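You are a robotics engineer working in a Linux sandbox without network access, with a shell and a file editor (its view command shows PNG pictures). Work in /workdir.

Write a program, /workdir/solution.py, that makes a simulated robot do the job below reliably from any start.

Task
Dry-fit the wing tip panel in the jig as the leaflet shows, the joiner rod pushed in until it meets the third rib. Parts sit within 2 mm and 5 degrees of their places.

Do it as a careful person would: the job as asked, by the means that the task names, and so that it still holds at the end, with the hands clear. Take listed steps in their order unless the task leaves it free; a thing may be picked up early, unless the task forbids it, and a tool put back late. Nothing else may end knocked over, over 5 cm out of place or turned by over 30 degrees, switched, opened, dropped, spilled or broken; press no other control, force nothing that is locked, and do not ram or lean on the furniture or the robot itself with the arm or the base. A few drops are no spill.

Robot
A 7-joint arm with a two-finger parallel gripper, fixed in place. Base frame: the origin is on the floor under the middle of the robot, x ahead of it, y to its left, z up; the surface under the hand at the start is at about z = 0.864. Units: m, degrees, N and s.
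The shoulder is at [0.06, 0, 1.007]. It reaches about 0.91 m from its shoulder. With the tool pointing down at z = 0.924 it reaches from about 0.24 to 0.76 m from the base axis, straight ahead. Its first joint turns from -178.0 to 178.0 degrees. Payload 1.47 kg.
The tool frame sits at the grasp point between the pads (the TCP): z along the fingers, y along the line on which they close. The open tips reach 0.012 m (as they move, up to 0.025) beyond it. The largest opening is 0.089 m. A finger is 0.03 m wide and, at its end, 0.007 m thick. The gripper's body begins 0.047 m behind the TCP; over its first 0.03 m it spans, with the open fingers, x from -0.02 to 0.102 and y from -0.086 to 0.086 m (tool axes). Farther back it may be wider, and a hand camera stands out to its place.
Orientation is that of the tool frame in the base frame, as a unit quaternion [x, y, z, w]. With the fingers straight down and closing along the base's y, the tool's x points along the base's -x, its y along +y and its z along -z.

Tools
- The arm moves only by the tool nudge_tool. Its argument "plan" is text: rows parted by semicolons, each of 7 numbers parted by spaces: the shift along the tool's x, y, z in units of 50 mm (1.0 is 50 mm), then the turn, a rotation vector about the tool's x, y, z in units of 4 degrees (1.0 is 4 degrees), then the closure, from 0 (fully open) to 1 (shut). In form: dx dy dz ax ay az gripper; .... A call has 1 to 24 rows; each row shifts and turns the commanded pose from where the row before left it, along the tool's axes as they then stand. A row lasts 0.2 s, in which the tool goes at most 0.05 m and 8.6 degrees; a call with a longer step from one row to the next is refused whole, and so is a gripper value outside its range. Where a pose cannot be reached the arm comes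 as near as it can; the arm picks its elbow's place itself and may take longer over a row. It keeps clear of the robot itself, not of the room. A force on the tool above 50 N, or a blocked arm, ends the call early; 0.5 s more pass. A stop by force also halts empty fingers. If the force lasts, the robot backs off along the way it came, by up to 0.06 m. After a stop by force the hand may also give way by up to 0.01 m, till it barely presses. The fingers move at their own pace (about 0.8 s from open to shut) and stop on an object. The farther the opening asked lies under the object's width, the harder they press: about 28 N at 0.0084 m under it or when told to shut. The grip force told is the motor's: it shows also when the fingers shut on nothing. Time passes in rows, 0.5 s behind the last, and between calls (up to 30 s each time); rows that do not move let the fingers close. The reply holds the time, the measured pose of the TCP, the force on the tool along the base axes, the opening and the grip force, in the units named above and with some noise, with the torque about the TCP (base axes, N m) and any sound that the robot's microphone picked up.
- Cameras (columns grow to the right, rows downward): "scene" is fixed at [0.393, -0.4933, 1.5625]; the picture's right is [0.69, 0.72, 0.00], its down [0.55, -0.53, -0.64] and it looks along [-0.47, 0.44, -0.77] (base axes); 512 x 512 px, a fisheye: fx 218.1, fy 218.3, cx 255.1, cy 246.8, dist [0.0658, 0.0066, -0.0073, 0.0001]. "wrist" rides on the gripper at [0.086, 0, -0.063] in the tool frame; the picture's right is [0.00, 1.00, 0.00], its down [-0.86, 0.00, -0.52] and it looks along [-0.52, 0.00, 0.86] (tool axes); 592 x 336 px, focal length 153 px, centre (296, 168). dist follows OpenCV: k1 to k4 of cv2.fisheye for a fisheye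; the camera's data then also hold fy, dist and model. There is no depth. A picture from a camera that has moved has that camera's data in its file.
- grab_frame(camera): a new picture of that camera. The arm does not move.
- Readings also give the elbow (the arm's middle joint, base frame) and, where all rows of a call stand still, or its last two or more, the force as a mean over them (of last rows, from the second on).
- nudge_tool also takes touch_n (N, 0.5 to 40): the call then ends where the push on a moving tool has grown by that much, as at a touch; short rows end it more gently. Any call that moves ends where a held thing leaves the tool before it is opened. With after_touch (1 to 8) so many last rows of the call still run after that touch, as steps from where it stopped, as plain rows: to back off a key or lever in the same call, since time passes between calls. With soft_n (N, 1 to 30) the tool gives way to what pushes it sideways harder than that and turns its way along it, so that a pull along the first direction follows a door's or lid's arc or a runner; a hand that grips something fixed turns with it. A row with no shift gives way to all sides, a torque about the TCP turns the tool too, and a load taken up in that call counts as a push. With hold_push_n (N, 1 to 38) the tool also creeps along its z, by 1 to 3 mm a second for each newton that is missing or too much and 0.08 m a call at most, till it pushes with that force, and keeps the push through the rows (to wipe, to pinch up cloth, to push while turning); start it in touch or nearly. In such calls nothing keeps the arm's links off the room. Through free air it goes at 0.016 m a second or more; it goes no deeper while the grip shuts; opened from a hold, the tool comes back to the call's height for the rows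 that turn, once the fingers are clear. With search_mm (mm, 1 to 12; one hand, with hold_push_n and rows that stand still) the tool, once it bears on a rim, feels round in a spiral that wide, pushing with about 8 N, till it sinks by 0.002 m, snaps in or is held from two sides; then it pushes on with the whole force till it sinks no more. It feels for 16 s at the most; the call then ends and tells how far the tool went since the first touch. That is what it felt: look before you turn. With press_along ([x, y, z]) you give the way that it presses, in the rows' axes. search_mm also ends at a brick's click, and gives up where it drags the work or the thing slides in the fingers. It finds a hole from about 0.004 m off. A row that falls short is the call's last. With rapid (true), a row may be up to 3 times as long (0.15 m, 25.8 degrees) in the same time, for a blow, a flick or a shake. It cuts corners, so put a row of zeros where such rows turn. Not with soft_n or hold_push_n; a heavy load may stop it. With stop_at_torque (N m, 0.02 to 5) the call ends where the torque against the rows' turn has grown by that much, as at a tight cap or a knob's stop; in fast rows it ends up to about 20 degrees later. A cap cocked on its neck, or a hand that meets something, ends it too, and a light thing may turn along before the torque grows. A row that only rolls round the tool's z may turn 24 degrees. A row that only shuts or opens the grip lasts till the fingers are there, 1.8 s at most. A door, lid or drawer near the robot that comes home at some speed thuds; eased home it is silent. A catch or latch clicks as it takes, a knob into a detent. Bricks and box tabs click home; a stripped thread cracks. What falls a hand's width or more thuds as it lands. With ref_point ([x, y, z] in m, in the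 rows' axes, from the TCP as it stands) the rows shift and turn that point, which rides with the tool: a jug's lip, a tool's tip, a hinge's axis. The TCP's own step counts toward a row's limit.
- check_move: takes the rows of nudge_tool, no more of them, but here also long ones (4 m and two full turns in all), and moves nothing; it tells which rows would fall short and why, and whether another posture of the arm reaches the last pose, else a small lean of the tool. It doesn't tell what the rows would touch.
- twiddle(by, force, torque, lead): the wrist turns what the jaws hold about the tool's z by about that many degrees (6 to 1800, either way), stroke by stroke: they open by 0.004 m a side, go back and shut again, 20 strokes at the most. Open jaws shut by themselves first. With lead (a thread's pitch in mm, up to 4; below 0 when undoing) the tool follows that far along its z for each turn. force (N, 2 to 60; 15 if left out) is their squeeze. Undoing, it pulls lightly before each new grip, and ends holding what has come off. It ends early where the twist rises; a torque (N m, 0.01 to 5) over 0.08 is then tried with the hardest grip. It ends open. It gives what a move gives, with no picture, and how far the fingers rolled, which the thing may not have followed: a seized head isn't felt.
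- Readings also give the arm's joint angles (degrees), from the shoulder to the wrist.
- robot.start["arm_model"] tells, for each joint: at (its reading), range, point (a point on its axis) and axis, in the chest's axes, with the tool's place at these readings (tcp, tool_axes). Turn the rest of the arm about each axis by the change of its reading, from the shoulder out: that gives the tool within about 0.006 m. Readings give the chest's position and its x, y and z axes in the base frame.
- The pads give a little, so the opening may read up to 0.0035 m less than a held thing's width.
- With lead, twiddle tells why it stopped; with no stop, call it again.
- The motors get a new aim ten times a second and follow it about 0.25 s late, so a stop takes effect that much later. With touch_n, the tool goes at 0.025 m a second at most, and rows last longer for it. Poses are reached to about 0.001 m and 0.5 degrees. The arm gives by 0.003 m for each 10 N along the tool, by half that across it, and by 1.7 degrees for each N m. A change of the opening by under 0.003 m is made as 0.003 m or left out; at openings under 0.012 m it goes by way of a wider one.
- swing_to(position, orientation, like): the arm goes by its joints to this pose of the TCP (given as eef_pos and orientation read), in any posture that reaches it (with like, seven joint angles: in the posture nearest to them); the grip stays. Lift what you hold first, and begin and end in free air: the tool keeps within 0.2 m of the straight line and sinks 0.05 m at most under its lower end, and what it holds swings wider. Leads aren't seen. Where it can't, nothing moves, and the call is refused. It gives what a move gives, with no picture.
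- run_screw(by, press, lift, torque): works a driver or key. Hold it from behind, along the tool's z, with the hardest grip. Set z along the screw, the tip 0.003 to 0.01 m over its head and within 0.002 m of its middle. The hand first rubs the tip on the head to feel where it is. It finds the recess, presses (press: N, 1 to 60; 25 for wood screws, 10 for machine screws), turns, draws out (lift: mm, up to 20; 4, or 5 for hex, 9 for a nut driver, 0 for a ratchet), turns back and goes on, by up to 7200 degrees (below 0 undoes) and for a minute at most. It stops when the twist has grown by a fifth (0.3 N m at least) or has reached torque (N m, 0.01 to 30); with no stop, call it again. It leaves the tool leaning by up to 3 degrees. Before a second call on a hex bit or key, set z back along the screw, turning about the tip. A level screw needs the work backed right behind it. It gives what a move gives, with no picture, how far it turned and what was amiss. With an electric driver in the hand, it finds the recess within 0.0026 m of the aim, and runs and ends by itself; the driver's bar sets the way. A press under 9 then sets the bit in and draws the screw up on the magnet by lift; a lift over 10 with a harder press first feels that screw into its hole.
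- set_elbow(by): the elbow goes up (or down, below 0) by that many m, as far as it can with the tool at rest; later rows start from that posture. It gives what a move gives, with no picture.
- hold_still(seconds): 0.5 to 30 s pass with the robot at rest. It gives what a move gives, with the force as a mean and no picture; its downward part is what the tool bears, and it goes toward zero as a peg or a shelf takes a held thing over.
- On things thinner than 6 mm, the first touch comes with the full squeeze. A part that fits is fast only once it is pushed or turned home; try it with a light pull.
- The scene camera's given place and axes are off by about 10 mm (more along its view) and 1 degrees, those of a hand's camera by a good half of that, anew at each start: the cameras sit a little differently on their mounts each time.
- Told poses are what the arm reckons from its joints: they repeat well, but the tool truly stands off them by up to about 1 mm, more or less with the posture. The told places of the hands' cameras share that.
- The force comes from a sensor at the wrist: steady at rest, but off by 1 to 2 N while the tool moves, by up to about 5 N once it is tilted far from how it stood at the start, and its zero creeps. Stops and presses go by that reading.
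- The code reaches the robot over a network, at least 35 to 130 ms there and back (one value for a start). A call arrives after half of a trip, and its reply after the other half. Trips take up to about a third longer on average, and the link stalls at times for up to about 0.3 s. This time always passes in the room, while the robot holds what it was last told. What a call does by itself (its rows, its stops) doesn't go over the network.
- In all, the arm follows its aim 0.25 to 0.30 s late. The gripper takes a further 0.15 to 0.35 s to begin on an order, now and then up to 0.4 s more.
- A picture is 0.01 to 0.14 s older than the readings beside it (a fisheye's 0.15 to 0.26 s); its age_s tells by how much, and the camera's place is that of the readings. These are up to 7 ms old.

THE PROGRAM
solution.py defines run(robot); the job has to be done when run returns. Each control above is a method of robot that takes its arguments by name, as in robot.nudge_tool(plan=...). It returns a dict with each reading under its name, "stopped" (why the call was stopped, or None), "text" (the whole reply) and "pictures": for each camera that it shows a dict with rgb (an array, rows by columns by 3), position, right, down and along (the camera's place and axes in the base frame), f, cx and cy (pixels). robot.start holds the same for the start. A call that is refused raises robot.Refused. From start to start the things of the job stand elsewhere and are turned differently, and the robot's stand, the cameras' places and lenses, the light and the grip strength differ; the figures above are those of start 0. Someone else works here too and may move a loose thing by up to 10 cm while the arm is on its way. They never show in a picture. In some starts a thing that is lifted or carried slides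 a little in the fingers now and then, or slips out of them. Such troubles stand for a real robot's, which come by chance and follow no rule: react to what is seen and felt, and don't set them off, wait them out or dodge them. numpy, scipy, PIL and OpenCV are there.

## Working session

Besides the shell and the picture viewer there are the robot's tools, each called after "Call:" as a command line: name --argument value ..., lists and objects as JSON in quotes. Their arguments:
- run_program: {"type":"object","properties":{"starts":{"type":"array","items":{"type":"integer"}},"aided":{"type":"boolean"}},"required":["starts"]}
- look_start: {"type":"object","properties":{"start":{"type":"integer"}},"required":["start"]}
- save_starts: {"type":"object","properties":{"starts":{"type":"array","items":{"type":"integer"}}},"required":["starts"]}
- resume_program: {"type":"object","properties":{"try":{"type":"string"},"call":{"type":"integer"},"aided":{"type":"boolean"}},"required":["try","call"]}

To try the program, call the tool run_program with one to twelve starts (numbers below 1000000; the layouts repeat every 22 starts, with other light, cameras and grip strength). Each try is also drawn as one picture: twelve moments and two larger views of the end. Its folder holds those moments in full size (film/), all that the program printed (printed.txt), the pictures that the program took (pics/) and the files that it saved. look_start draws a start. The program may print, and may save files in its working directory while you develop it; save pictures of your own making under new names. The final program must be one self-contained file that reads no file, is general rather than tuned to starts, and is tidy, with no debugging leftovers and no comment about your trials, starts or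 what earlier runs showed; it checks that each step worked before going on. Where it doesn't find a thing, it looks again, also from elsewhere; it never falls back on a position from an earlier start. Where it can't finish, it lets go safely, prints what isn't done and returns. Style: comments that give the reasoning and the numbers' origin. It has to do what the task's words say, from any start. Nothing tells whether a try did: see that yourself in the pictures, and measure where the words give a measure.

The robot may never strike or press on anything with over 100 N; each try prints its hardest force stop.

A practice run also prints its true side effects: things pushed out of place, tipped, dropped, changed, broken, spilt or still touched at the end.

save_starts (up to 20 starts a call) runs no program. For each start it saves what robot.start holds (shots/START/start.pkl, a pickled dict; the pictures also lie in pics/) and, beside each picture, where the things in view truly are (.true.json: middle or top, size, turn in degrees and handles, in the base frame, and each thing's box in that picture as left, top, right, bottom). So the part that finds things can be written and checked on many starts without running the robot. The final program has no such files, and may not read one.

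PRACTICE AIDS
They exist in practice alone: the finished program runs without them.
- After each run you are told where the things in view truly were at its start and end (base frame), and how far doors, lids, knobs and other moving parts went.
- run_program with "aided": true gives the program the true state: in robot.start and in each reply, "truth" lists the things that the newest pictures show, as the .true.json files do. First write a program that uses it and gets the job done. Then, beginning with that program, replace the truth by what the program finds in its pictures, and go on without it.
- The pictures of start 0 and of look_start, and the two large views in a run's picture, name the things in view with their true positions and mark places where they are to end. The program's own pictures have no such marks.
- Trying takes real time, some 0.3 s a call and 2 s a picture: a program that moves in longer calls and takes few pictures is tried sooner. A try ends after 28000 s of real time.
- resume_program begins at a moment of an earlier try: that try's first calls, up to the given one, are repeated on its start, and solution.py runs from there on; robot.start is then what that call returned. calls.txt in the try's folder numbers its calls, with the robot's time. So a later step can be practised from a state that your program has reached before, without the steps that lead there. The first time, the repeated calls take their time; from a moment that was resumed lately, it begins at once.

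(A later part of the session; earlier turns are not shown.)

```bash
cd /workdir; ls; ls src exp dev runs | head -100; wc -l src/*; cat src/10_geometry.py src/20_kit.py
```

```text
__pycache__
build.sh
dev
exp
mont.py
pics
rect.py
runs
shots
solution.py
src
start0
v
dev:
ba0.py
cal3.pkl
explib.py
geo.py
j1.pkl
j1.py
j2.py
j3.pkl
j3.py
lib.py
p1.py
p2.pkl
p2.py
p3.py
p4.pkl
p4.py

exp:
e1.py

runs:
002_start1
004_start3
005_start3
006_start3
007_start3
008_start3
009_start3
010_start3
011_start0
011_start1
011_start10
011_start14
011_start17
011_start18
011_start2
011_start20
011_start4
011_start5
011_start8
011_start9

src:
10_geometry.py
20_kit.py
30_vision.py
40_arm.py
50_job.py
90_debug.py
  117 src/10_geometry.py
   81 src/20_kit.py
  281 src/30_vision.py
  130 src/40_arm.py
   61 src/50_job.py
   21 src/90_debug.py
  691 total
"""Dry-fits a model wing's tip panel in its jig, in the order of the leaflet.

Lengths are in mm and angles in degrees; a pose is a 4 x 4 matrix with its z axis up.
"""
from collections import namedtuple

import cv2
import numpy as np
from numpy.linalg import inv, norm
from scipy.spatial.transform import Rotation


class Trouble(Exception):
    """A step did not work out; the text says what was seen or felt."""


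# ---------------------------------------------------------------- poses

def frame(x=0.0, y=0.0, z=0.0, yaw=0.0, pitch=0.0, roll=0.0):
    pose = np.eye(4)
    pose[:3, :3] = Rotation.from_euler("ZYX", [yaw, pitch, roll], degrees=True).as_matrix()
    pose[:3, 3] = x, y, z
    return pose


def twist(six):
    """The pose for a shift and a rotation vector."""
    pose = np.eye(4)
    pose[:3, :3] = Rotation.from_rotvec(six[3:], degrees=True).as_matrix()
    pose[:3, 3] = six[:3]
    return pose


def untwist(pose):
    return np.r_[pose[:3, 3], Rotation.from_matrix(pose[:3, :3]).as_rotvec(degrees=True)]


def carry(pose, points):
    return np.asarray(points, float) @ pose[:3, :3].T + pose[:3, 3]


def angles(pose):
    """Yaw, pitch and roll, as frame takes them."""
    return Rotation.from_matrix(pose[:3, :3]).as_euler("ZYX", degrees=True)


def level(pose, z=None):
    """The same place and heading without any tilt."""
    return frame(pose[0, 3], pose[1, 3], pose[2, 3] if z is None else z, angles(pose)[0])


def wrap(angle):
    return (angle + 180) % 360 - 180


# ---------------------------------------------------------------- solids

class Prism:
    """An outline drawn out along one axis. The outline is given in the two axes that follow
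    that one (y z, z x or x y); the far cap may slope along the outline's second axis."""

    def __init__(self, outline, axis, low, high, slope=0.0):
        flat = np.array(outline, float)
        after = np.roll(flat, -1, axis=0)
        if np.sum(flat[:, 0] * after[:, 1] - flat[:, 1] * after[:, 0]) < 0:
            flat = flat[::-1]
        self.outline, self.low, self.high, self.slope = flat, low, high, slope
        self.sides = np.roll(flat, -1, axis=0) - flat
        self.order = [(axis + 1) % 3, (axis + 2) % 3, axis]

        count = len(flat)
        near = np.c_[flat, np.full(count, low)]
        far = np.c_[flat, high + slope * flat[:, 1]]
        out = np.c_[self.sides[:, 1], -self.sides[:, 0], np.zeros(count)]
        out /= norm(out, axis=1, keepdims=True)
        under, over = np.tile([0, 0, -1.0], (count, 1)), np.tile([0, -slope, 1.0], (count, 1))
        # An edge is its two ends and the normals of the two faces that meet in it.
        edges = np.vstack([np.stack([near, np.roll(near, -1, axis=0), out, under], axis=1),
                           np.stack([far, np.roll(far, -1, axis=0), out, over], axis=1),
                           np.stack([near, far, out, np.roll(out, 1, axis=0)], axis=1)])
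        self.edges = edges[..., np.argsort(self.order)]
        self.bounds = np.array([near.min(axis=0), far.max(axis=0)])

    def blocks(self, starts, ways):
        """Which of these rays pass through the solid."""
        starts, ways = starts[:, self.order], ways[:, self.order] + 1e-12
        spans = (self.bounds[:, None] - starts) / ways
        near = np.flatnonzero(np.maximum(spans.min(axis=0).max(axis=1), 0) < spans.max(axis=0).min(axis=1))
        blocked = np.zeros(len(starts), bool)
        if len(near):
            start, way = starts[near, None], ways[near, None]
            gap = self.outline - start[..., :2]
            across = way[..., 0] * self.sides[:, 1] - way[..., 1] * self.sides[:, 0] + 1e-12
            run = (gap[..., 0] * self.sides[:, 1] - gap[..., 1] * self.sides[:, 0]) / across
            share = (gap[..., 0] * way[..., 1] - gap[..., 1] * way[..., 0]) / across
            wall = (share >= 0) & (share < 1)
            hit = start + run[..., None] * way
            between = (hit[..., 2] > self.low) & (hit[..., 2] < self.high + self.slope * hit[..., 1])
            blocked[near] = (wall & between & (run > 0)).any(axis=1)
            # A cap is met inside the outline if an odd number of walls lies beyond that point.
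            for height, slope in ((self.low, 0.0), (self.high, self.slope)):
                cap = (height + slope * start[..., 1] - start[..., 2]) / (way[..., 2] - slope * way[..., 1])
                blocked[near] |= (cap[:, 0] > 0) & ((wall & (run > cap)).sum(axis=1) % 2 == 1)
        return blocked


def box(x0, x1, y0, y1, z0, z1):
    return Prism([(x0, y0), (x1, y0), (x1, y1), (x0, y1)], 2, z0, z1)


def round_bar(length, diameter):
    turn = np.radians(np.arange(0, 360, 15))
    return Prism(diameter / 2 * np.c_[np.cos(turn), np.sin(turn)], 0, -length / 2, length / 2)


# A shape is a list of prisms; a body is a shape at a pose.
Body = namedtuple("Body", "shape pose")


# ---------------------------------------------------------------- the kit
# All sizes were measured in close pictures of the parts. The jig's frame has its origin in the
# middle of the plan, x from root to tip and y from the leading to the trailing edge.

BENCH_Z = 864.0                  # the task's figure; the fingertips feel for the true height
BOARD = 16.3                     # the plan lies this far over the bench
STATIONS = (-125, -75, -25, 25, 75, 125)
SPAR_Y = -35.0
RIB_Y = -10.0                    # a rib's middle; its slot is 25 ahead of that
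BORE = (-10.5, 13.0)             # y and z of the holes for the rod


def clamp_jaw(x, side):
    section = [(1.8, 0), (11, 0), (11, 8.8), (3.3, 8.8), (1.8, 6.8)]
    return Prism([(SPAR_Y + side * y, z) for y, z in section], 0, x - 8, x + 8)


JIG = [box(-165, 165, -95, 95, -0.01, 0),
       box(-159.3, -148.1, -42.8, -27.2, 0, 25.7), box(-159.3, -148.1, -80.8, -67.2, 0, 17.7),
       box(-159.3, -148.1, 63.1, 79, 0, 4.5),
       box(148.1, 159.3, 29.1, 79, 0, 4.5), box(148.1, 159.3, -64.9, -23, 0, 9.7)]
for _x in (-100, 0, 100):
    JIG += [clamp_jaw(_x, 1), clamp_jaw(_x, -1),
            box(_x - 8, _x + 8, 52.1, 58.6, 0, 3.4), box(_x - 15, _x + 15, 85.6, 94.8, 0, 4.4)]


def notched(depth_from, depth_to):
    """The six notches along one side of a 295 mm stick, as (x, depth) corners."""
    corners = [(-147.5, depth_from)]
    for x in STATIONS:
        corners += [(x - 1.8, depth_from), (x - 1.8, depth_to), (x + 1.8, depth_to), (x + 1.8, depth_from)]
    return corners + [(147.5, depth_from)]


# Flat parts have their origin in the middle of the underside, round ones on the axis.
SPAR = [Prism([(z, x) for x, z in notched(18, 9)] + [(0, 147.5), (0, -147.5)], 1, -1.5, 1.5)]
TRAILING_EDGE = [Prism(notched(-13, -6.3) + [(147.5, 13), (-147.5, 13)], 2, 0, 4.5, slope=-7 / 26)]
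TOP_SPAR = [box(-136.5, 136.5, -3, 3, 0, 6)]
DOWEL = [round_bar(273, 6)]
ROD = [round_bar(130, 10)]

_CHIN = [(-45, 0), (-57, 0.6), (-66, 1.5), (-72.5, 4.6), (-75, 8.9), (-72.5, 12.6), (-67.4, 17)]
_CHEEK = [(-60.6, 20.5), (-55, 22.7), (-47, 24.8), (-38, 26.2), (-28.3, 26.9)]
_BACK = [(-21.7, 27), (-10, 26.4), (0, 25.2), (15, 22.6), (30, 19), (45, 14.8), (60, 10.2)]
RIB = [Prism(_CHIN + [(-67.4, 10.5), (-60.6, 10.5)] + _CHEEK + [(-28.3, 21), (-21.7, 21)] + _BACK
             + [(75, 5), (75, 0), (-23.3, 0), (-23.3, 9), (-26.7, 9), (-26.7, 0)], 0, -1.5, 1.5)]
# The tip block has the ribs' outline and origin, without the notches and the end of the tail.
TIP_BLOCK = [Prism(_CHIN + _CHEEK + _BACK + [(68, 7.8), (68, 0), (-23.1, 0), (-23.1, 18.5), (-26.9, 18.5), (-26.9, 0)],
                   0, -10, 10)]

# The three grey-blue stands, each with its origin on the bench.
RIB_HOLDER = [box(-90, 90, -65.2, 59.4, 0, 7.7), box(-90, 90, -51.5, -42, 7.7, 15.7), box(-90, 90, 29, 41, 7.7, 15.7)]
STICK_REST = [box(-80, 80, -54, 50, 0, 3), box(-80, -70, -54, 50, 3, 17.6), box(70, 80, -54, 50, 3, 17.6)]
_FORK = [(-17.3, 3), (17.3, 3), (17.3, 18), (5.5, 18), (5.5, 14.6), (-5.5, 14.6), (-5.5, 18), (-17.3, 18)]
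ROD_REST = [box(-45.3, 45.3, -17.3, 17.3, 0, 3), Prism(_FORK, 0, -45.3, -35.3), Prism(_FORK, 0, 35.3, 45.3)]

# A stand: its shape, and the size and height of the patch of colour that it makes from above.
# The tip block lies on the bare bench and is its own patch.
Stand = namedtuple("Stand", "name shape patch height")
STICKS = Stand("stick rest", STICK_REST, (160, 90), 10)
RIBS = Stand("rib holder", RIB_HOLDER, (175, 120), 10)
JOINER = Stand("joiner rest", ROD_REST, (90, 35), 8)
BARE = Stand("tip block", [], (140, 20), 20)

# A part: where it lies on its stand, the hand's pose on it, and its width between the fingers.
Part = namedtuple("Part", "name shape stand stored grip width")
# Sticks are taken 50 mm from the jig's middle, where neither clamps nor ribs are in the way.
MAIN_SPAR = Part("main spar", SPAR, STICKS, frame(0, 0, 10.8), frame(-50, 0, 3, 180), 3)
EDGE = Part("trailing edge", TRAILING_EDGE, STICKS, frame(0, 33.9, 17.6), frame(50, 0, -1.5, 180), 26)
NOSE = Part("leading edge dowel", DOWEL, STICKS, frame(0, -46.9, 19.3), frame(-39.5, 0, -5, 180), 6)
CAP = Part("top spar", TOP_SPAR, STICKS, frame(0, -23.9, 16.2), frame(-39.5, 0, -1, 180), 6)
# Ribs are taken just behind the slot, with the hand leaning 10 degrees to reach the root stations.
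HELD_RIBS = [Part(f"rib {slot + 1} of the holder", RIB, RIBS, frame(28 * slot - 70, 0, 8.2),
                  frame(0, 0, 6, 90, -10), 3) for slot in range(6)]
# The block ends up against the last rib, so the fingers may take its crown only.
BLOCK = Part("tip block", TIP_BLOCK, BARE, frame(), frame(0, -22, 20.5, 90), 20)
# The rod is taken behind the fork of its rest, which lets it pass both bores in one grip.
JOINER_ROD = Part("joiner rod", ROD, JOINER, frame(0, 0, 19.6), frame(-63, 0, -5), 10)
PARTS = [MAIN_SPAR, EDGE, *HELD_RIBS, BLOCK, NOSE, CAP, JOINER_ROD]
```

```bash
cd /workdir; cat src/30_vision.py
```

```text
# ---------------------------------------------------------------- seeing

# The hand's frame stands upright between the fingertips, with x toward the camera.
# Nearly shut, the tips reach 25 mm beyond the tool frame, which points down.
TOOL = frame(z=25, roll=180)


def tip_height(opening):
    """How far the fingertips stand over the hand's origin; the fingers swing on an arc."""
    return np.interp(opening, [0, 8, 13, 27, 36, 60, 89], [0.8, -0.1, -0.3, -0.1, 0.5, 4.5, 12.8])


def hand_shape(opening):
    """Fingers, links and palm, with a margin: what the hand hides from its own camera."""
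    inner, tip = opening / 2 - 1, tip_height(opening) - 1.5
    side = [(inner, tip), (inner + 10, tip), (inner + 11, tip + 15), (inner + 17, tip + 20),
            (inner + 22, tip + 40), (95, 66), (95, 90), (inner, 90)]
    return [Prism([(sign * y, z) for y, z in side], 0, -17, 17) for sign in (1, -1)] + [box(-25, 25, -95, 95, 66, 120)]


def ramp(values, low, high):
    return np.clip((values - low) / (high - low), 0, 1)


def sample(image, pixels, method=cv2.INTER_LINEAR):
    pixels = np.clip(pixels, -10, 2000).astype(np.float32)
    return cv2.remap(image, pixels[..., 0], pixels[..., 1], method, borderMode=cv2.BORDER_REPLICATE)


class Camera:
    """The wrist camera's lens, and its place on the hand as told at first and as measured later."""

    def __init__(self, picture, hand):
        self.told = self.mount = inv(hand) @ self.told_pose(picture)
        self.focal = picture["f"]
        self.centre = np.array([picture["cx"], picture["cy"]]) - 0.5     # pixel middles count from 0

    @staticmethod
    def told_pose(picture):
        pose = np.eye(4)
        axes = np.column_stack([picture["right"], picture["down"], picture["along"]])
        pose[:3, :3] = Rotation.from_matrix(axes).as_matrix()
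        pose[:3, 3] = 1000 * np.array(picture["position"])
        return pose


class View:
    """One wrist picture and the pose of the hand that took it."""

    def __init__(self, camera, picture, hand, opening):
        self.camera, self.hand = camera, hand.copy()
        # The camera's axes are told with one more decimal than the tool's quaternion.
        self.hand[:3, :3] = (Camera.told_pose(picture) @ inv(camera.told))[:3, :3]
        self.image = picture["rgb"].astype(np.float32) / 255
        # The lens blurs the light itself, so only in linear values do edges keep their place.
        self.light = self.image ** 2.2
        self.gripper = Body(hand_shape(opening), self.hand)

    @property
    def eye(self):
        return self.hand @ self.camera.mount

    def pixels(self, points):
        local = carry(inv(self.eye), points)
        return local[..., :2] / np.maximum(local[..., 2:], 1e-3) * self.camera.focal + self.camera.centre

    def shows(self, points, bodies=()):
        """Which points lie inside the picture, with neither the hand nor these bodies in the way."""
        pixels = self.pixels(points)
        shown = np.all((pixels > 4) & (pixels < np.array(self.image.shape[1::-1]) - 5), axis=1)
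        for body in (self.gripper, *bodies):
            left = np.flatnonzero(shown)
            back = inv(body.pose)
            starts = carry(back, points[left])
            ways = carry(back, self.eye[:3, 3]) - starts
            ways /= norm(ways, axis=1, keepdims=True)
            for prism in body.shape:
                shown[left[prism.blocks(starts + 0.3 * ways, ways)]] = False
        return shown

    def outline(self, pose, parts, others=(), spacing=2.5):
        """Points on the edges that should show of the parts (bodies within the frame at pose),
        in that frame, and the edges' normals in the picture."""
        edges = []
        for part in parts:
            own = np.vstack([prism.edges for prism in part.shape]) @ part.pose[:3, :3].T
            own[:, :2] += part.pose[:3, 3]
            edges.append(own)
        edges = np.vstack(edges)
        ends = self.pixels(carry(pose, edges[:, :2]))
        counts = np.clip(norm(ends[:, 1] - ends[:, 0], axis=1) / spacing, 0.6, 150).round().astype(int)
        edges = np.repeat(edges, counts, axis=0)
        share = np.concatenate([(np.arange(count) + 0.5) / count for count in counts])
        along = edges[:, 1] - edges[:, 0]
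        points = edges[:, 0] + share[:, None] * along
        facing = np.einsum("nij,nj->ni", edges[:, 2:], carry(inv(pose), self.eye[:3, 3]) - points) > 0
        sharp = np.sum(edges[:, 2] * edges[:, 3], axis=1) < 0.6
        keep = np.flatnonzero((facing[:, 0] != facing[:, 1]) | (facing[:, 0] & sharp))
        placed = [Body(part.shape, pose @ part.pose) for part in parts]
        keep = keep[self.shows(carry(pose, points[keep]), [*placed, *others])]
        points, along = points[keep], along[keep]
        run = self.pixels(carry(pose, points + 0.01 * along)) - self.pixels(carry(pose, points))
        return points, run[:, ::-1] * [-1, 1] / (norm(run, axis=1, keepdims=True) + 1e-12)

    def nearest_edges(self, pixels, normals, reach):
        """How far along each normal the nearest good edge lies (px), and a weight for it."""
        steps = np.arange(-reach - 1, reach + 1.01, 0.25)
        line = pixels[:, None] + steps[:, None] * normals[:, None]
        aside = (normals[:, ::-1] * [-1, 1])[:, None]
        profile = sum(sample(self.light, line + shift * aside, cv2.INTER_CUBIC) for shift in (-0.8, 0, 0.8)) / 3
        # Contrast counts relative to the brightness, since the arm's shadow is deep.
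        bright = np.abs(profile).mean(axis=(1, 2))[:, None] + 1e-3
        contrast = norm(profile[:, 4:] - profile[:, :-4], axis=2) / (bright + 0.2 * np.sqrt(bright))
        before, peak, after, steps = contrast[:, :-2], contrast[:, 1:-1], contrast[:, 2:], steps[3:-3]
        merit = peak * ((peak >= before) & (peak > after)) * np.exp(-(steps / reach) ** 2)
        best = np.arange(len(pixels)), merit.argmax(axis=1)
        bend = np.minimum(before[best] - 2 * peak[best] + after[best], -1e-9)
        offsets = steps[best[1]] + np.clip(0.125 * (before[best] - after[best]) / bend, -0.25, 0.25)
        return offsets, ramp(peak[best], 0.1, 0.4) * (merit[best] > 0)

    def edge_strength(self, pixels, normals):
        """0 to 1: how clearly an edge with that normal runs through each pixel."""
        smooth = cv2.GaussianBlur(self.image, (0, 0), 0.6)
        scale = cv2.blur(self.image.mean(axis=2), (5, 5))[..., None] + 0.2
        dx, dy = (sample(cv2.Sobel(smooth, -1, *way, scale=1 / 8) / scale, pixels) for way in ((1, 0), (0, 1)))
        nx, ny = normals.astype(np.float32).T[..., None]
        clear = np.maximum(norm(dx * nx + dy * ny, axis=-1) - norm(dy * nx - dx * ny, axis=-1), 0)
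        return clear / (clear + 0.12)


def alone(shape):
    return [Body(shape, np.eye(4))]


def slopes(function, count):
    """The function's value at zero and its derivatives there, on a last axis."""
    value = function(np.zeros(count))
    return value, np.stack([(function(step) - value) / 0.01 for step in 0.01 * np.eye(count)], axis=-1)


def robust_step(residuals, jacobian, weights, scale, sigma, prior):
    """One weighted least squares step that outliers hardly pull on. The unknowns stand at
    prior and are held to zero with the spreads in sigma. Also gives the spreads that are left."""
    hold = 1 / np.maximum(sigma, 1e-4) ** 2
    step = np.zeros(len(hold))
    for _ in range(6):
        # An edge point is good to about 0.4 px, as neighbours share their errors.
        trust = weights / (1 + ((residuals - jacobian @ step) / scale) ** 2) / 0.4 ** 2
        matrix = jacobian.T @ (trust[:, None] * jacobian) + np.diag(hold)
        step = np.linalg.solve(matrix, jacobian.T @ (trust * residuals) - hold * prior)
    return step, np.sqrt(np.diag(inv(matrix)))


Fit = namedtuple("Fit", "pose support spread")


def fit(views, pose, parts, sigma, others=(), reaches=(2, 1.5, 1.25)):
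    """Moves a group of parts till their edges lie on those in the views. Sigma tells how far the
    pose may be off in its own axes; support is the share of the edges that were found."""
    guess, support, spread = pose, 0.0, np.array(sigma, float)
    for reach in reaches:
        found = []
        for view in views:
            points, normals = view.outline(pose, parts, others)
            if len(points):
                pixels, jacobian = slopes(lambda six: view.pixels(carry(pose @ twist(six), points)), 6)
                found.append((*view.nearest_edges(pixels, normals, reach), np.einsum("ni,nij->nj", normals, jacobian)))
        if sum(len(entry[0]) for entry in found) < 8:
            return Fit(guess, 0.0, np.array(sigma, float))
        offsets, weights, jacobian = map(np.concatenate, zip(*found))
        step, spread = robust_step(offsets, jacobian, weights, reach / 3, sigma, untwist(inv(guess) @ pose))
        pose = pose @ twist(step)
        support = np.mean((np.abs(offsets - jacobian @ step) < 0.7) & (weights > 0.2))
    return Fit(pose, support, spread)


def comb(view, pose, parts, spans, steps, others=()):
    """Tries every pose on a grid round the given one, spans to either side in its own six axes.
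    Gives the pose whose edges lie best on the picture's, and how well they do."""
    points, normals = view.outline(pose, parts, others)
    if len(points) < 8:
        return pose, 0.0
    every = len(points) // 350 + 1
    points, normals = points[::every], normals[::every]
    axes = [np.arange(-np.ceil(span / step), np.ceil(span / step) + 1) * step
            for span, step in zip(spans, np.broadcast_to(steps, 6))]
    grid = np.stack(np.meshgrid(*axes), axis=-1).reshape(-1, 6)
    scores = []
    for some in np.array_split(grid, len(grid) // 1500 + 1):
        turned = points @ Rotation.from_rotvec(some[:, 3:], degrees=True).as_matrix().transpose(0, 2, 1)
        scores.append(view.edge_strength(view.pixels(carry(pose, turned + some[:, None, :3])), normals).mean(axis=1))
    scores = np.concatenate(scores)
    return pose @ twist(grid[scores.argmax()]), scores.max()


class Map:
    """What a view shows of a level plane, as if seen from straight above."""
    CELL = 2.5

    def __init__(self, view, middle, radius):
        self.middle = np.array(middle, float)
        ticks = np.arange(-int(radius / self.CELL), int(radius / self.CELL) + 1) * self.CELL
        self.points = self.middle + np.stack(np.meshgrid(ticks, ticks, [0.0]), axis=-1)[:, :, 0]
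        self.shown = view.shows(self.points.reshape(-1, 3)).reshape(len(ticks), -1)
        self.rgb = sample(cv2.GaussianBlur(view.image, (0, 0), 0.5), view.pixels(self.points))

    def patches(self, likeness, length, width, count=3):
        """The best places for a rectangle that is alike inside and unlike round its rim, as
        (contrast, pose), with the pose's x along the length."""
        likeness = (likeness * self.shown).astype(np.float32)
        size, hub = likeness.shape, (len(likeness) // 2,) * 2
        inner = np.array([int(length / self.CELL) | 1, int(width / self.CELL) | 1])
        outer = inner + 10
        best, heading = np.full(size, -1.0), np.zeros(size)
        for yaw in range(0, 180, 3):
            turn = cv2.getRotationMatrix2D(hub, yaw, 1)
            turned = cv2.warpAffine(likeness, turn, size)
            inside, around = (cv2.boxFilter(turned, -1, cells.tolist(), normalize=False, borderType=cv2.BORDER_CONSTANT)
                              for cells in (inner, outer))
            contrast = inside / inner.prod() - (around - inside) / (outer.prod() - inner.prod())
            contrast = cv2.warpAffine(contrast, turn, size, flags=cv2.INTER_LINEAR | cv2.WARP_INVERSE_MAP)
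            heading[contrast > best] = yaw
            best = np.maximum(best, contrast)
        found = []
        for _ in range(count):
            cell = np.unravel_index(best.argmax(), size)
            found.append((best[cell], frame(*self.points[cell], heading[cell])))
            best[norm(self.points - self.points[cell], axis=2) < 0.6 * length] = -1
        return found


def blueness(rgb):
    """Blue over red: about 0.35 for the bench, 0.6 for balsa, 1 for paper and 1.3 for the stands."""
    return rgb[..., 2] / (rgb[..., 0] + 0.01)


def paper_white(rgb):
    return ramp(blueness(rgb), 0.72, 0.85) * ramp(rgb.min(axis=-1), 0.3, 0.5)


def stand_blue(rgb):
    """Grey-blue, with the gaps filled where ribs or sticks lie on it."""
    blue = cv2.blur(ramp(blueness(rgb), 1.0, 1.15) * ramp(rgb[..., 2], 0.12, 0.2), (2, 2))
    return cv2.morphologyEx(blue, cv2.MORPH_CLOSE, cv2.getStructuringElement(cv2.MORPH_ELLIPSE, (13, 13)))


def balsa_pale(rgb):
    return ramp(blueness(rgb), 0.42, 0.6) * ramp(-blueness(rgb), -0.9, -0.78) * ramp(rgb[..., 0], 0.2, 0.5)


def calibrate(camera, views, seen, height):
    """Measures the camera's mount from views of the jig with the hand turned different
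    ways. Seen holds the jig's pose as each view has it, height is the plan's as the fingertips
    felt it. Gives the jig's pose."""
    marks = []
    for view, pose in zip(views, seen):
        points, normals = view.outline(pose, alone(JIG))
        pixels = view.pixels(carry(pose, points))
        offsets, weights = view.nearest_edges(pixels, normals, 1.25)
        marks.append((points, normals, pixels + offsets[:, None] * normals, weights))
    mount, jig = camera.mount, level(seen[-1], height)

    def places(unknowns):
        camera.mount = mount @ twist(unknowns[:6])
        result = []
        for view, (points, normals, found, _), slip in zip(views, marks, unknowns[12:].reshape(-1, 6)):
            pose = view.hand @ twist(slip) @ inv(view.hand) @ jig @ twist(unknowns[6:12])
            result.append(np.sum((view.pixels(carry(pose, points)) - found) * normals, axis=1))
        return np.concatenate(result)

    # The mount is off by some 6 mm and 0.6 degrees, and the arm by about 0.4 mm in each posture.
    sigma = np.r_[[8] * 3, [1] * 3, 20, 20, 0.15, 0.2, 0.2, 5, np.tile([0.4] * 3 + [0.12] * 3, len(views))]
    weights, unknowns = np.concatenate([mark[3] for mark in marks]), np.zeros(len(sigma))
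    for scale in (30, 3, 0.5, 0.4):
        misses, jacobian = slopes(lambda change: places(unknowns + change), len(sigma))
        unknowns = unknowns + robust_step(-misses, jacobian, weights, scale, sigma, unknowns)[0]
    if np.median(np.abs(places(unknowns))) > 0.5:
        raise Trouble("the views of the jig do not agree")
    return jig @ twist(unknowns[6:12])
```

```bash
cd /workdir; cat src/40_arm.py src/50_job.py src/90_debug.py; cat build.sh; cat dev/lib.py; cat exp/e1.py
```

```text
# ---------------------------------------------------------------- moving

SHOULDER = np.array([60.0, 0.0])
FULL_OPENING = 88.8


def bearing(pose):
    """The direction from the shoulder to a pose."""
    x, y = pose[:2, 3] - SHOULDER
    return np.degrees(np.arctan2(y, x))


def wrist_turn(pose):
    """The hand's heading against the arm's; the last joint follows it, and ends at 175 degrees."""
    return wrap(angles(pose)[0] - bearing(pose))


def spare_reach(pose):
    """What is left of the arm's length. By the arm model, the wrist lies 272 mm behind the fingertips
    and 76 mm nearer the shoulder, and upper arm and forearm make 649 mm."""
    up = pose[:3, 2]
    out = pose[:3, 3] + 272 * up - [*SHOULDER, 1007]
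    across = out - (out @ up) * up
    return 649 - norm(out - 76 * across / norm(across))


def leaning(pose, spare=15):
    """The pose, tilted about the fingertips toward the robot as far as it takes to reach it."""
    swivel = frame(*pose[:3, 3], bearing(pose))
    for lean in range(36):
        tilted = swivel @ frame(pitch=-lean) @ inv(swivel) @ pose
        if spare_reach(tilted) > spare:
            break
    return tilted


def above(pose, height):
    return frame(z=height) @ pose


class Arm:
    """Moves the hand frame. Rows count from the commanded pose, so that is kept as the aim."""

    def __init__(self, robot):
        self.robot = robot
        self.closure = 0.0
        self.note(robot.start)
        self.aim = self.pose
        self.camera = Camera(robot.start["pictures"]["wrist"], self.pose)

    def note(self, reply):
        tool = np.eye(4)
        tool[:3, :3] = Rotation.from_quat(reply["orientation"]).as_matrix()
        tool[:3, 3] = 1000 * np.array(reply["eef_pos"])
        self.pose = tool @ inv(TOOL)
        self.opening = 1000 * reply["grip_width"]
        self.force = np.array(reply["contact_force"], float)
        self.torque = np.array(reply["torque"], float)
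        self.reply = reply

    def look(self):
        picture = self.robot.grab_frame(camera="wrist")["pictures"]["wrist"]
        return View(self.camera, picture, self.pose, self.opening)

    def way_to(self, goal, stride):
        """Poses along the straight line; the wrist turns the way round that avoids its stop."""
        start, end = np.r_[self.aim[:3, 3], angles(self.aim)], np.r_[goal[:3, 3], angles(goal)]
        end[3] = start[3] + wrap(bearing(goal) - bearing(self.aim)) + wrist_turn(goal) - wrist_turn(self.aim)
        count = int(max(norm(end[:3] - start[:3]) / stride, np.abs(end[3:] - start[3:]).sum() / 8)) + 1
        return [frame(*pose) for pose in np.linspace(start, end, count + 1)[1:]]

    def plan(self, poses):
        rows = []
        for before, after in zip([self.aim, *poses], poses):
            row = untwist(inv(before @ TOOL) @ after @ TOOL) / [50, 50, 50, 4, 4, 4]
            rows.append(" ".join(f"{value:.5f}" for value in (*row, self.closure)))
        return "; ".join(rows)

    def follow(self, poses, **options):
        """Runs through the poses, one row each. Tells why the robot stopped early, if it did."""
        for first in range(0, len(poses), 24):
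            some = poses[first:first + 24]
            self.note(self.robot.nudge_tool(plan=self.plan(some), **options))
            if self.reply["stopped"]:
                self.aim = min([self.aim, *some], key=lambda pose: norm(pose[:3, 3] - self.pose[:3, 3])).copy()
                self.aim[:3, 3] = self.pose[:3, 3]
                return self.reply["stopped"]
            self.aim = some[-1]
        return None

    def go(self, goal, stride=40):
        """A move through free air."""
        stopped = self.follow(self.way_to(goal, stride))
        miss = untwist(inv(goal) @ self.pose)
        if stopped or norm(miss[:3]) > 4 or norm(miss[3:]) > 2:
            self.aim = self.pose
            raise Trouble(f"the arm did not get through ({stopped or 'out of reach'})")

    def swing(self, goal):
        """A move by the joints, into the posture with the elbow up and the wrist unwound."""
        tool = goal @ TOOL
        like = [bearing(goal), 10, 0, 90, 0, 80, -wrist_turn(goal)]
        self.note(self.robot.swing_to(position=(tool[:3, 3] / 1000).tolist(), like=[float(angle) for angle in like],
                                      orientation=Rotation.from_matrix(tool[:3, :3]).as_quat().tolist()))
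        self.aim = self.pose if self.reply["stopped"] else goal

    def rise(self, z, stride=40):
        if self.aim[2, 3] < z - 0.5:
            self.go(above(self.aim, z - self.aim[2, 3]), stride)

    def travel(self, goal, clear):
        """Up to a clear height, across and down."""
        self.rise(clear)
        self.go(above(goal, max(clear - goal[2, 3], 0)))
        if goal[2, 3] < clear:
            self.go(goal)

    def feel(self, goal, force, stride=5):
        """Moves till the push has grown by that force; tells whether it met something."""
        return bool(self.follow(self.way_to(goal, stride), touch_n=force))

    def set_opening(self, opening):
        self.closure = float(np.clip(1 - opening / FULL_OPENING, 0, 1))

    def grip(self, opening):
        """Works the fingers with the arm at rest."""
        self.set_opening(opening)
        self.follow([self.aim] * 3)


# ---------------------------------------------------------------- the job

class Job:
    def __init__(self, robot):
        self.arm = Arm(robot)
        self.first_view = View(self.arm.camera, robot.start["pictures"]["wrist"], self.arm.pose, self.arm.opening)
        self.jig = None
        self.bench = BENCH_Z

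    def jig_candidates(self):
        """White patches of the plan's size, from where the arm starts and then from all round."""
        arm, view = self.arm, self.first_view
        for turn in (0, 0, 50, -100, 150, -200):
            if view is None:
                arm.swing(frame(*SHOULDER, BENCH_Z + 300, bearing(self.first_view.hand) + turn) @ frame(400))
                view = arm.look()
            plane = Map(view, [*SHOULDER, BENCH_Z + BOARD], 900)
            for contrast, pose in plane.patches(paper_white(plane.rgb), 330, 190, count=2):
                if contrast > 0.35 and norm(pose[:2, 3] - SHOULDER) < 750:
                    yield pose
            view = None

    def find_jig(self):
        arm = self.arm
        for rough in self.jig_candidates():
            arm.swing(frame(*rough[:2, 3], rough[2, 3] + 200, bearing(rough)) @ frame(-50))
            view = arm.look()
            plane = Map(view, rough[:3, 3], 330)
            rough = plane.patches(paper_white(plane.rgb), 330, 190)[0][1]
            # The blocks on the plan tell the root end from the tip.
            seen = max((self.spot_jig(view, rough @ frame(yaw=yaw), 3) for yaw in (0, 180)), key=lambda f: f.support)
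            if seen.support > 0.55:
                return view, seen.pose
        raise Trouble("the jig is nowhere to be seen")

    def spot_jig(self, view, rough, turn):
        pose, _ = comb(view, rough, alone(JIG), (12, 12, 12, 0, 0, turn), (1.5, 1.5, 3, 1, 1, 1))
        return fit([view], pose, alone(JIG), (5, 5, 5, 1, 1, 1), reaches=(3, 2, 1.5, 1.25))

    def survey(self):
        """Finds the jig, feels its height and measures the camera on it."""
        arm = self.arm
        view, rough = self.find_jig()
        views, seen = [view], [rough]
        rough = level(rough)
        arm.set_opening(0)
        for x, y, z, yaw in ((0, -10, 70, 0), (0, -10, 70, 180), (0, -10, 70, 90), (50, 0, 25, 90)):
            arm.go(rough @ frame(x, y, z, yaw))
            views.append(arm.look())
            found = self.spot_jig(views[-1], rough, 1)
            if found.support < 0.5:
                raise Trouble("the jig was lost from sight")
            seen.append(found.pose)
        if not arm.feel(rough @ frame(50, 0, -15, 90), 1.5):
            raise Trouble("the fingertips did not meet the plan")
        height = arm.pose[2, 3] + tip_height(arm.opening)
        self.jig = level(calibrate(arm.camera, views, seen, height))
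        self.bench = height - BOARD
        arm.rise(height + 60)


# ---------------------------------------------------------------- debug
import pickle, os, time, traceback
np.set_printoptions(precision=2, suppress=True, linewidth=200)
LOG = dict(views=[], calls=[], notes=[])
def six(p): return np.r_[p[:3, 3], angles(p)]
_look = Arm.look
def look(self):
    v = _look(self)
    c = self.camera
    LOG['views'].append(dict(hand=v.hand, opening=self.opening, mount=c.mount, focal=c.focal, centre=c.centre, told=c.told, call=len(LOG['calls'])))
    v.number = len(LOG['views']) - 1
    return v
Arm.look = look
_note = Arm.note
def note(self, reply):
    _note(self, reply)
    LOG['calls'].append({k: reply.get(k) for k in ('t', 'eef_pos', 'orientation', 'contact_force', 'torque', 'grip_width', 'grasp_force', 'joint angles', 'stopped', 'text')})
Arm.note = note
def dump(): pickle.dump(LOG, open('log.pkl', 'wb'))
#!/bin/bash
# build.sh main.py : program parts + debug hooks + an experiment
cd /workdir; cat src/[1-7]*.py src/90_debug.py "$@" > solution.py; python3 -m py_compile solution.py
# offline access to the program's parts
import sys, glob, pickle, json, time
sys.path.insert(0,'/workdir')
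from mont import mont
for _f in sorted(glob.glob('/workdir/src/[1-7]*.py')): exec(compile(open(_f).read(),_f,'exec'))
np.set_printoptions(precision=2,suppress=True,linewidth=170)
def old(run,k,cam=None):
    d=pickle.load(open(glob.glob(f'/workdir/runs/{run}*/*_{k:02d}.pkl')[0],'rb'))
    T=np.eye(4); T[:3,:3]=d['R']; T[:3,3]=d['eef']*1000; hand=T@inv(TOOL)
    if cam is None: cam=Camera(d,hand)
    return View(cam,d,hand,d['w']*1000)
class FakeRobot:
    def __init__(s,n): s.start=pickle.load(open(f'/workdir/shots/{n}/start.pkl','rb'))
def paint(view,groups=(),scale=2,gamma=.7,others=()):
    im=cv2.resize(view.image[...,::-1],None,fx=scale,fy=scale,interpolation=cv2.INTER_CUBIC); im=(255*np.clip(im,0,1)**gamma).astype(np.uint8)
    cols=[(0,255,0),(255,0,255),(255,255,0),(0,0,255),(0,255,255)]
    for k,(pose,parts) in enumerate(groups):
        p,n=view.outline(pose,parts,others,1.5)
        for q in (view.pixels(carry(pose,p))+.5)*scale-.5: im[int(round(q[1])),int(round(q[0]))]=cols[k%5]
    return im
def six(p): return np.r_[p[:3,3],angles(p)]
def runlog(run,start):
    d=glob.glob(f'/workdir/runs/{run:03d}_start{start}')[0]; L=pickle.load(open(d+'/log.pkl','rb')); L['dir']=d
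    L['files']=sorted(f for f in glob.glob(d+'/pics/*_wrist.png') if not f.endswith('000_wrist.png')); return L
def getview(L,k,cam=None):
    e=L['views'][k]; f=L['files'][k]; pic=json.load(open(f[:-3]+'json')); pic['rgb']=cv2.imread(f)[...,::-1].copy()
    if cam is None:
        cam=Camera(pic,e['hand']); cam.told,cam.mount,cam.focal,cam.centre=e['told'],e['mount'],e['focal'],e['centre']
    return View(cam,pic,e['hand'],e['opening'])
def dimfit(items,par,build,prior=1.0,sigma=(1,1,1,.3,.3,.3),reaches=(2,1.5,1.25,1.25),others=()):
    """items: list of [view,pose]; build(par)->parts. Fits the dims and each view's pose."""
    keys=list(par); p0=np.array([par[k] for k in keys],float); x=p0.copy(); G=[it[1] for it in items]
    def E(x):
        out=[]
        for part in build(dict(zip(keys,x))): out.append(carry(part.pose,np.vstack([q.edges[:,:2] for q in part.shape])))
        return np.vstack(out)
    pr=np.array([prior.get(k,1.0) if isinstance(prior,dict) else prior for k in keys])
    for reach in reaches:
        parts=build(dict(zip(keys,x))); E0=E(x); dE=np.stack([(E(x+.01*e)-E0)/.01 for e in np.eye(len(x))],-1)
        n=len(x); N=n+6*len(items); H=np.zeros((N,N)); b=np.zeros(N); res=[]
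        for i,it in enumerate(items):
            v=it[0]; it[1]=fit([v],it[1],parts,sigma,others,reaches=(reach,)).pose; pose=it[1]
            P,nr=v.outline(pose,parts,others)
            d=E0[:,1]-E0[:,0]; t=np.clip(np.einsum('nej,ej->ne',P[:,None]-E0[None,:,0],d)/((d*d).sum(1)+1e-9),0,1)
            k=norm(E0[None,:,0]+t[...,None]*d-P[:,None],axis=2).argmin(1); t=t[np.arange(len(P)),k][:,None,None]
            px,J6=slopes(lambda s:v.pixels(carry(pose@twist(s),P)),6); J6=np.einsum('ni,nij->nj',nr,J6)
            Jd=np.einsum('nj,njk->nk',J6[:,:3],(1-t)*dE[k,0]+t*dE[k,1]); o,w=v.nearest_edges(px,nr,reach); res.append(o[w>.3])
            w=w/(1+(o/(reach/3))**2)/.4**2; J=np.c_[Jd,J6]; ix=np.r_[:n,n+6*i:n+6*i+6]
            H[np.ix_(ix,ix)]+=J.T@(w[:,None]*J); b[ix]+=J.T@(w*o)
            h=1/np.array(sigma)**2; H[ix[n:],ix[n:]]+=h; b[ix[n:]]-=h*untwist(inv(G[i])@pose)
        H[range(n),range(n)]+=1/pr**2; b[:n]-=(x-p0)/pr**2; s=np.linalg.solve(H,b); x+=s[:n]
        for i,it in enumerate(items): it[1]=it[1]@twist(s[n+6*i:n+6*i+6])
    print('mad',1.48*np.median(np.abs(np.concatenate(res))))
    r=dict(zip(keys,x)); print({k:round(float(v),2) for k,v in r.items()}); return r
def survey3():
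    V=[old('006',0)]; cam=V[0].camera; V+=[old('006',k,cam) for k in range(1,61)]
    J=frame(267,523,880,-45); seen=[fit([v],comb(v,J,alone(JIG),(9,9,6,0,0,0),(1.5,1.5,2,1,1,1))[0],alone(JIG),[5,5,5,1,1,1],reaches=(3,2,1.5,1.25)).pose for v in V[:30]]
    J=calibrate(cam,V[:30],seen,880.3); print(six(J),untwist(inv(cam.told)@cam.mount)); return V,J
def views3():
    m,J=pickle.load(open('/workdir/dev/cal3.pkl','rb')); V=[old('006',0)]; cam=V[0].camera; cam.mount=m
    return V+[old('006',k,cam) for k in range(1,61)],J
def crop(v,im,pose,w=130,h=70,scale=4):
    c=v.pixels(pose[:3,3][None])[0]; x=int(np.clip(c[0]-w/2,0,592-w))*scale; y=int(np.clip(c[1]-h/2,0,336-h))*scale; return im[y:y+h*scale,x:x+w*scale]
def run(robot):
    job = Job(robot); arm = job.arm
    try:
        print(os.path.exists('/workdir/src'), os.getcwd())
        job.survey(); c = arm.camera; J = job.jig; LOG['jig'] = J
        print('jig', six(J), 'mount', untwist(inv(c.told) @ c.mount), c.focal, c.centre)
        arm.set_opening(88)
        for x, y in ((0, -110), (200, -60), (-270, -60)):
            p = J @ frame(x, y, 190)
            arm.go(frame(*p[:3, 3], angles(J)[0] + 90)); arm.look()
    except Exception: traceback.print_exc()
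    dump()
```

View /workdir/start0/pics/000_scene.png

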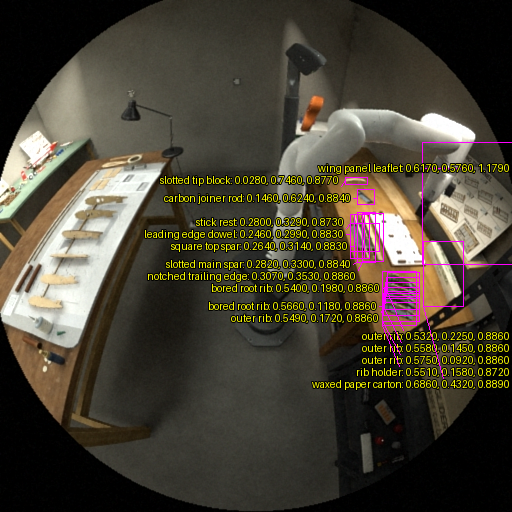

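```bash
cd /workdir; cat mont.py; ls v | head -80; ls runs/011_start0 runs/011_start0/pics; cat shots/0/pics/000_wrist.true.json | head -c 3000
```

```text
import sys, cv2, numpy as np
def mont(files, cols, out, scale=1, labels=None):
    ims=[cv2.imread(f) if isinstance(f,str) else f for f in files]
    h=max(i.shape[0] for i in ims); w=max(i.shape[1] for i in ims)
    rows=(len(ims)+cols-1)//cols
    M=np.zeros((rows*h,cols*w,3),np.uint8)
    for k,i in enumerate(ims):
        i=i.copy()
        if labels: cv2.putText(i,str(labels[k]),(4,16),0,0.5,(0,255,0),1)
        M[(k//cols)*h:(k//cols)*h+i.shape[0],(k%cols)*w:(k%cols)*w+i.shape[1]]=i
    if scale!=1: M=cv2.resize(M,None,fx=scale,fy=scale,interpolation=cv2.INTER_CUBIC if scale>1 else cv2.INTER_AREA)
    cv2.imwrite(out,M)
a.png
b.png
c.png
d.png
runs/011_start0:
calls.txt
film
film.png
log.pkl
pics
printed.txt
solution.py

runs/011_start0/pics:
000_scene.json
000_scene.png
000_wrist.json
000_wrist.png
002_wrist.json
002_wrist.png
005_wrist.json
005_wrist.png
008_wrist.json
008_wrist.png
010_wrist.json
010_wrist.png
012_wrist.json
012_wrist.png
018_wrist.json
018_wrist.png
020_wrist.json
020_wrist.png
022_wrist.json
022_wrist.png
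{"time_s": 0.0, "things": [{"name": "slotted main spar", "centre": [0.282, 0.33, 0.884], "size": [0.295, 0.003, 0.018], "yaw": -48.0, "tilt": 0, "foot_top_z": [0.875, 0.893], "box": [288, 0, 379, 92]}, {"name": "notched trailing edge", "centre": [0.307, 0.353, 0.886], "size": [0.295, 0.026, 0.008], "yaw": -48.0, "tilt": 0, "foot_top_z": [0.882, 0.89], "box": [295, 0, 418, 108]}, {"name": "bored root rib", "centre": [0.566, 0.118, 0.886], "size": [0.003, 0.15, 0.027], "yaw": -72.0, "tilt": 0, "foot_top_z": [0.872, 0.899], "box": [242, 140, 267, 183]}, {"name": "bored root rib", "centre": [0.54, 0.198, 0.886], "size": [0.003, 0.15, 0.027], "yaw": -72.0, "tilt": 0, "foot_top_z": [0.872, 0.899], "box": [272, 130, 292, 176]}, {"name": "outer rib", "centre": [0.532, 0.225, 0.886], "size": [0.003, 0.15, 0.027], "yaw": -72.0, "tilt": 0, "foot_top_z": [0.872, 0.899], "box": [282, 127, 301, 174]}, {"name": "outer rib", "centre": [0.549, 0.172, 0.886], "size": [0.003, 0.15, 0.027], "yaw": -72.0, "tilt": 0, "foot_top_z": [0.872, 0.899], "box": [262, 134, 283, 179]}, {"name": "outer rib", "centre": [0.558, 0.145, 0.886], "size": [0.003, 0.15, 0.027], "yaw": -72.0, "tilt": 0, "foot_top_z": [0.872, 0.899], "box": [252, 137, 275, 181]}, {"name": "outer rib", "centre": [0.575, 0.092, 0.886], "size": [0.003, 0.15, 0.027], "yaw": -72.0, "tilt": 0, "foot_top_z": [0.872, 0.899], "box": [233, 143, 259, 185]}, {"name": "slotted tip block", "centre": [0.028, 0.746, 0.877], "size": [0.02, 0.143, 0.027], "yaw": 132.0, "tilt": 0, "foot_top_z": [0.864, 0.891]}, {"name": "leading edge dowel", "centre": [0.246, 0.299, 0.883], "size": [0.273, 0.006, 0.006], "yaw": -48.0, "tilt": 13, "foot_top_z": [0.879, 0.886], "box": [276, 0, 339, 70]}, {"name": "square top spar", "centre": [0.264, 0.314, 0.883], "size":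 [0.273, 0.006, 0.006], "yaw": -48.0, "tilt": 0, "foot_top_z": [0.88, 0.886], "box": [284, 0, 360, 80]}, {"name": "carbon joiner rod", "centre": [0.146, 0.624, 0.884], "size": [0.13, 0.01, 0.01], "yaw": -19.0, "tilt": 13, "foot_top_z": [0.878, 0.89]}, {"name": "rib holder", "centre": [0.551, 0.158, 0.872], "size": [0.18, 0.125, 0.016], "yaw": -72.0, "tilt": 0, "foot_top_z": [0.864, 0.88], "box": [230, 127, 305, 182]}, {"name": "stick rest", "centre": [0.28, 0.329, 0.873], "size": [0.16, 0.104, 0.018], "yaw": -48.0, "tilt": 0, "foot_top_z": [0.864, 0.882], "box": [295, 0, 396, 87]}, {"name": "wing panel leaflet", "centre": [0.617, 0.576, 1.179], "size": [0.42, 0.136, 0.29], "yaw": -45.0, "tilt": 0, "foot_top_z": [1.034, 1.324], "box": [353, 130, 592, 336]}, {"name": "waxed paper carton", "centre": [0.686, 0.432, 0.889], "size": [0.31, 0.05, 0.05], "yaw": -51.0, "tilt": 0, "foot_top_z": [0.864, 0.914], "box": [313, 161, 413, 227]}]}
```

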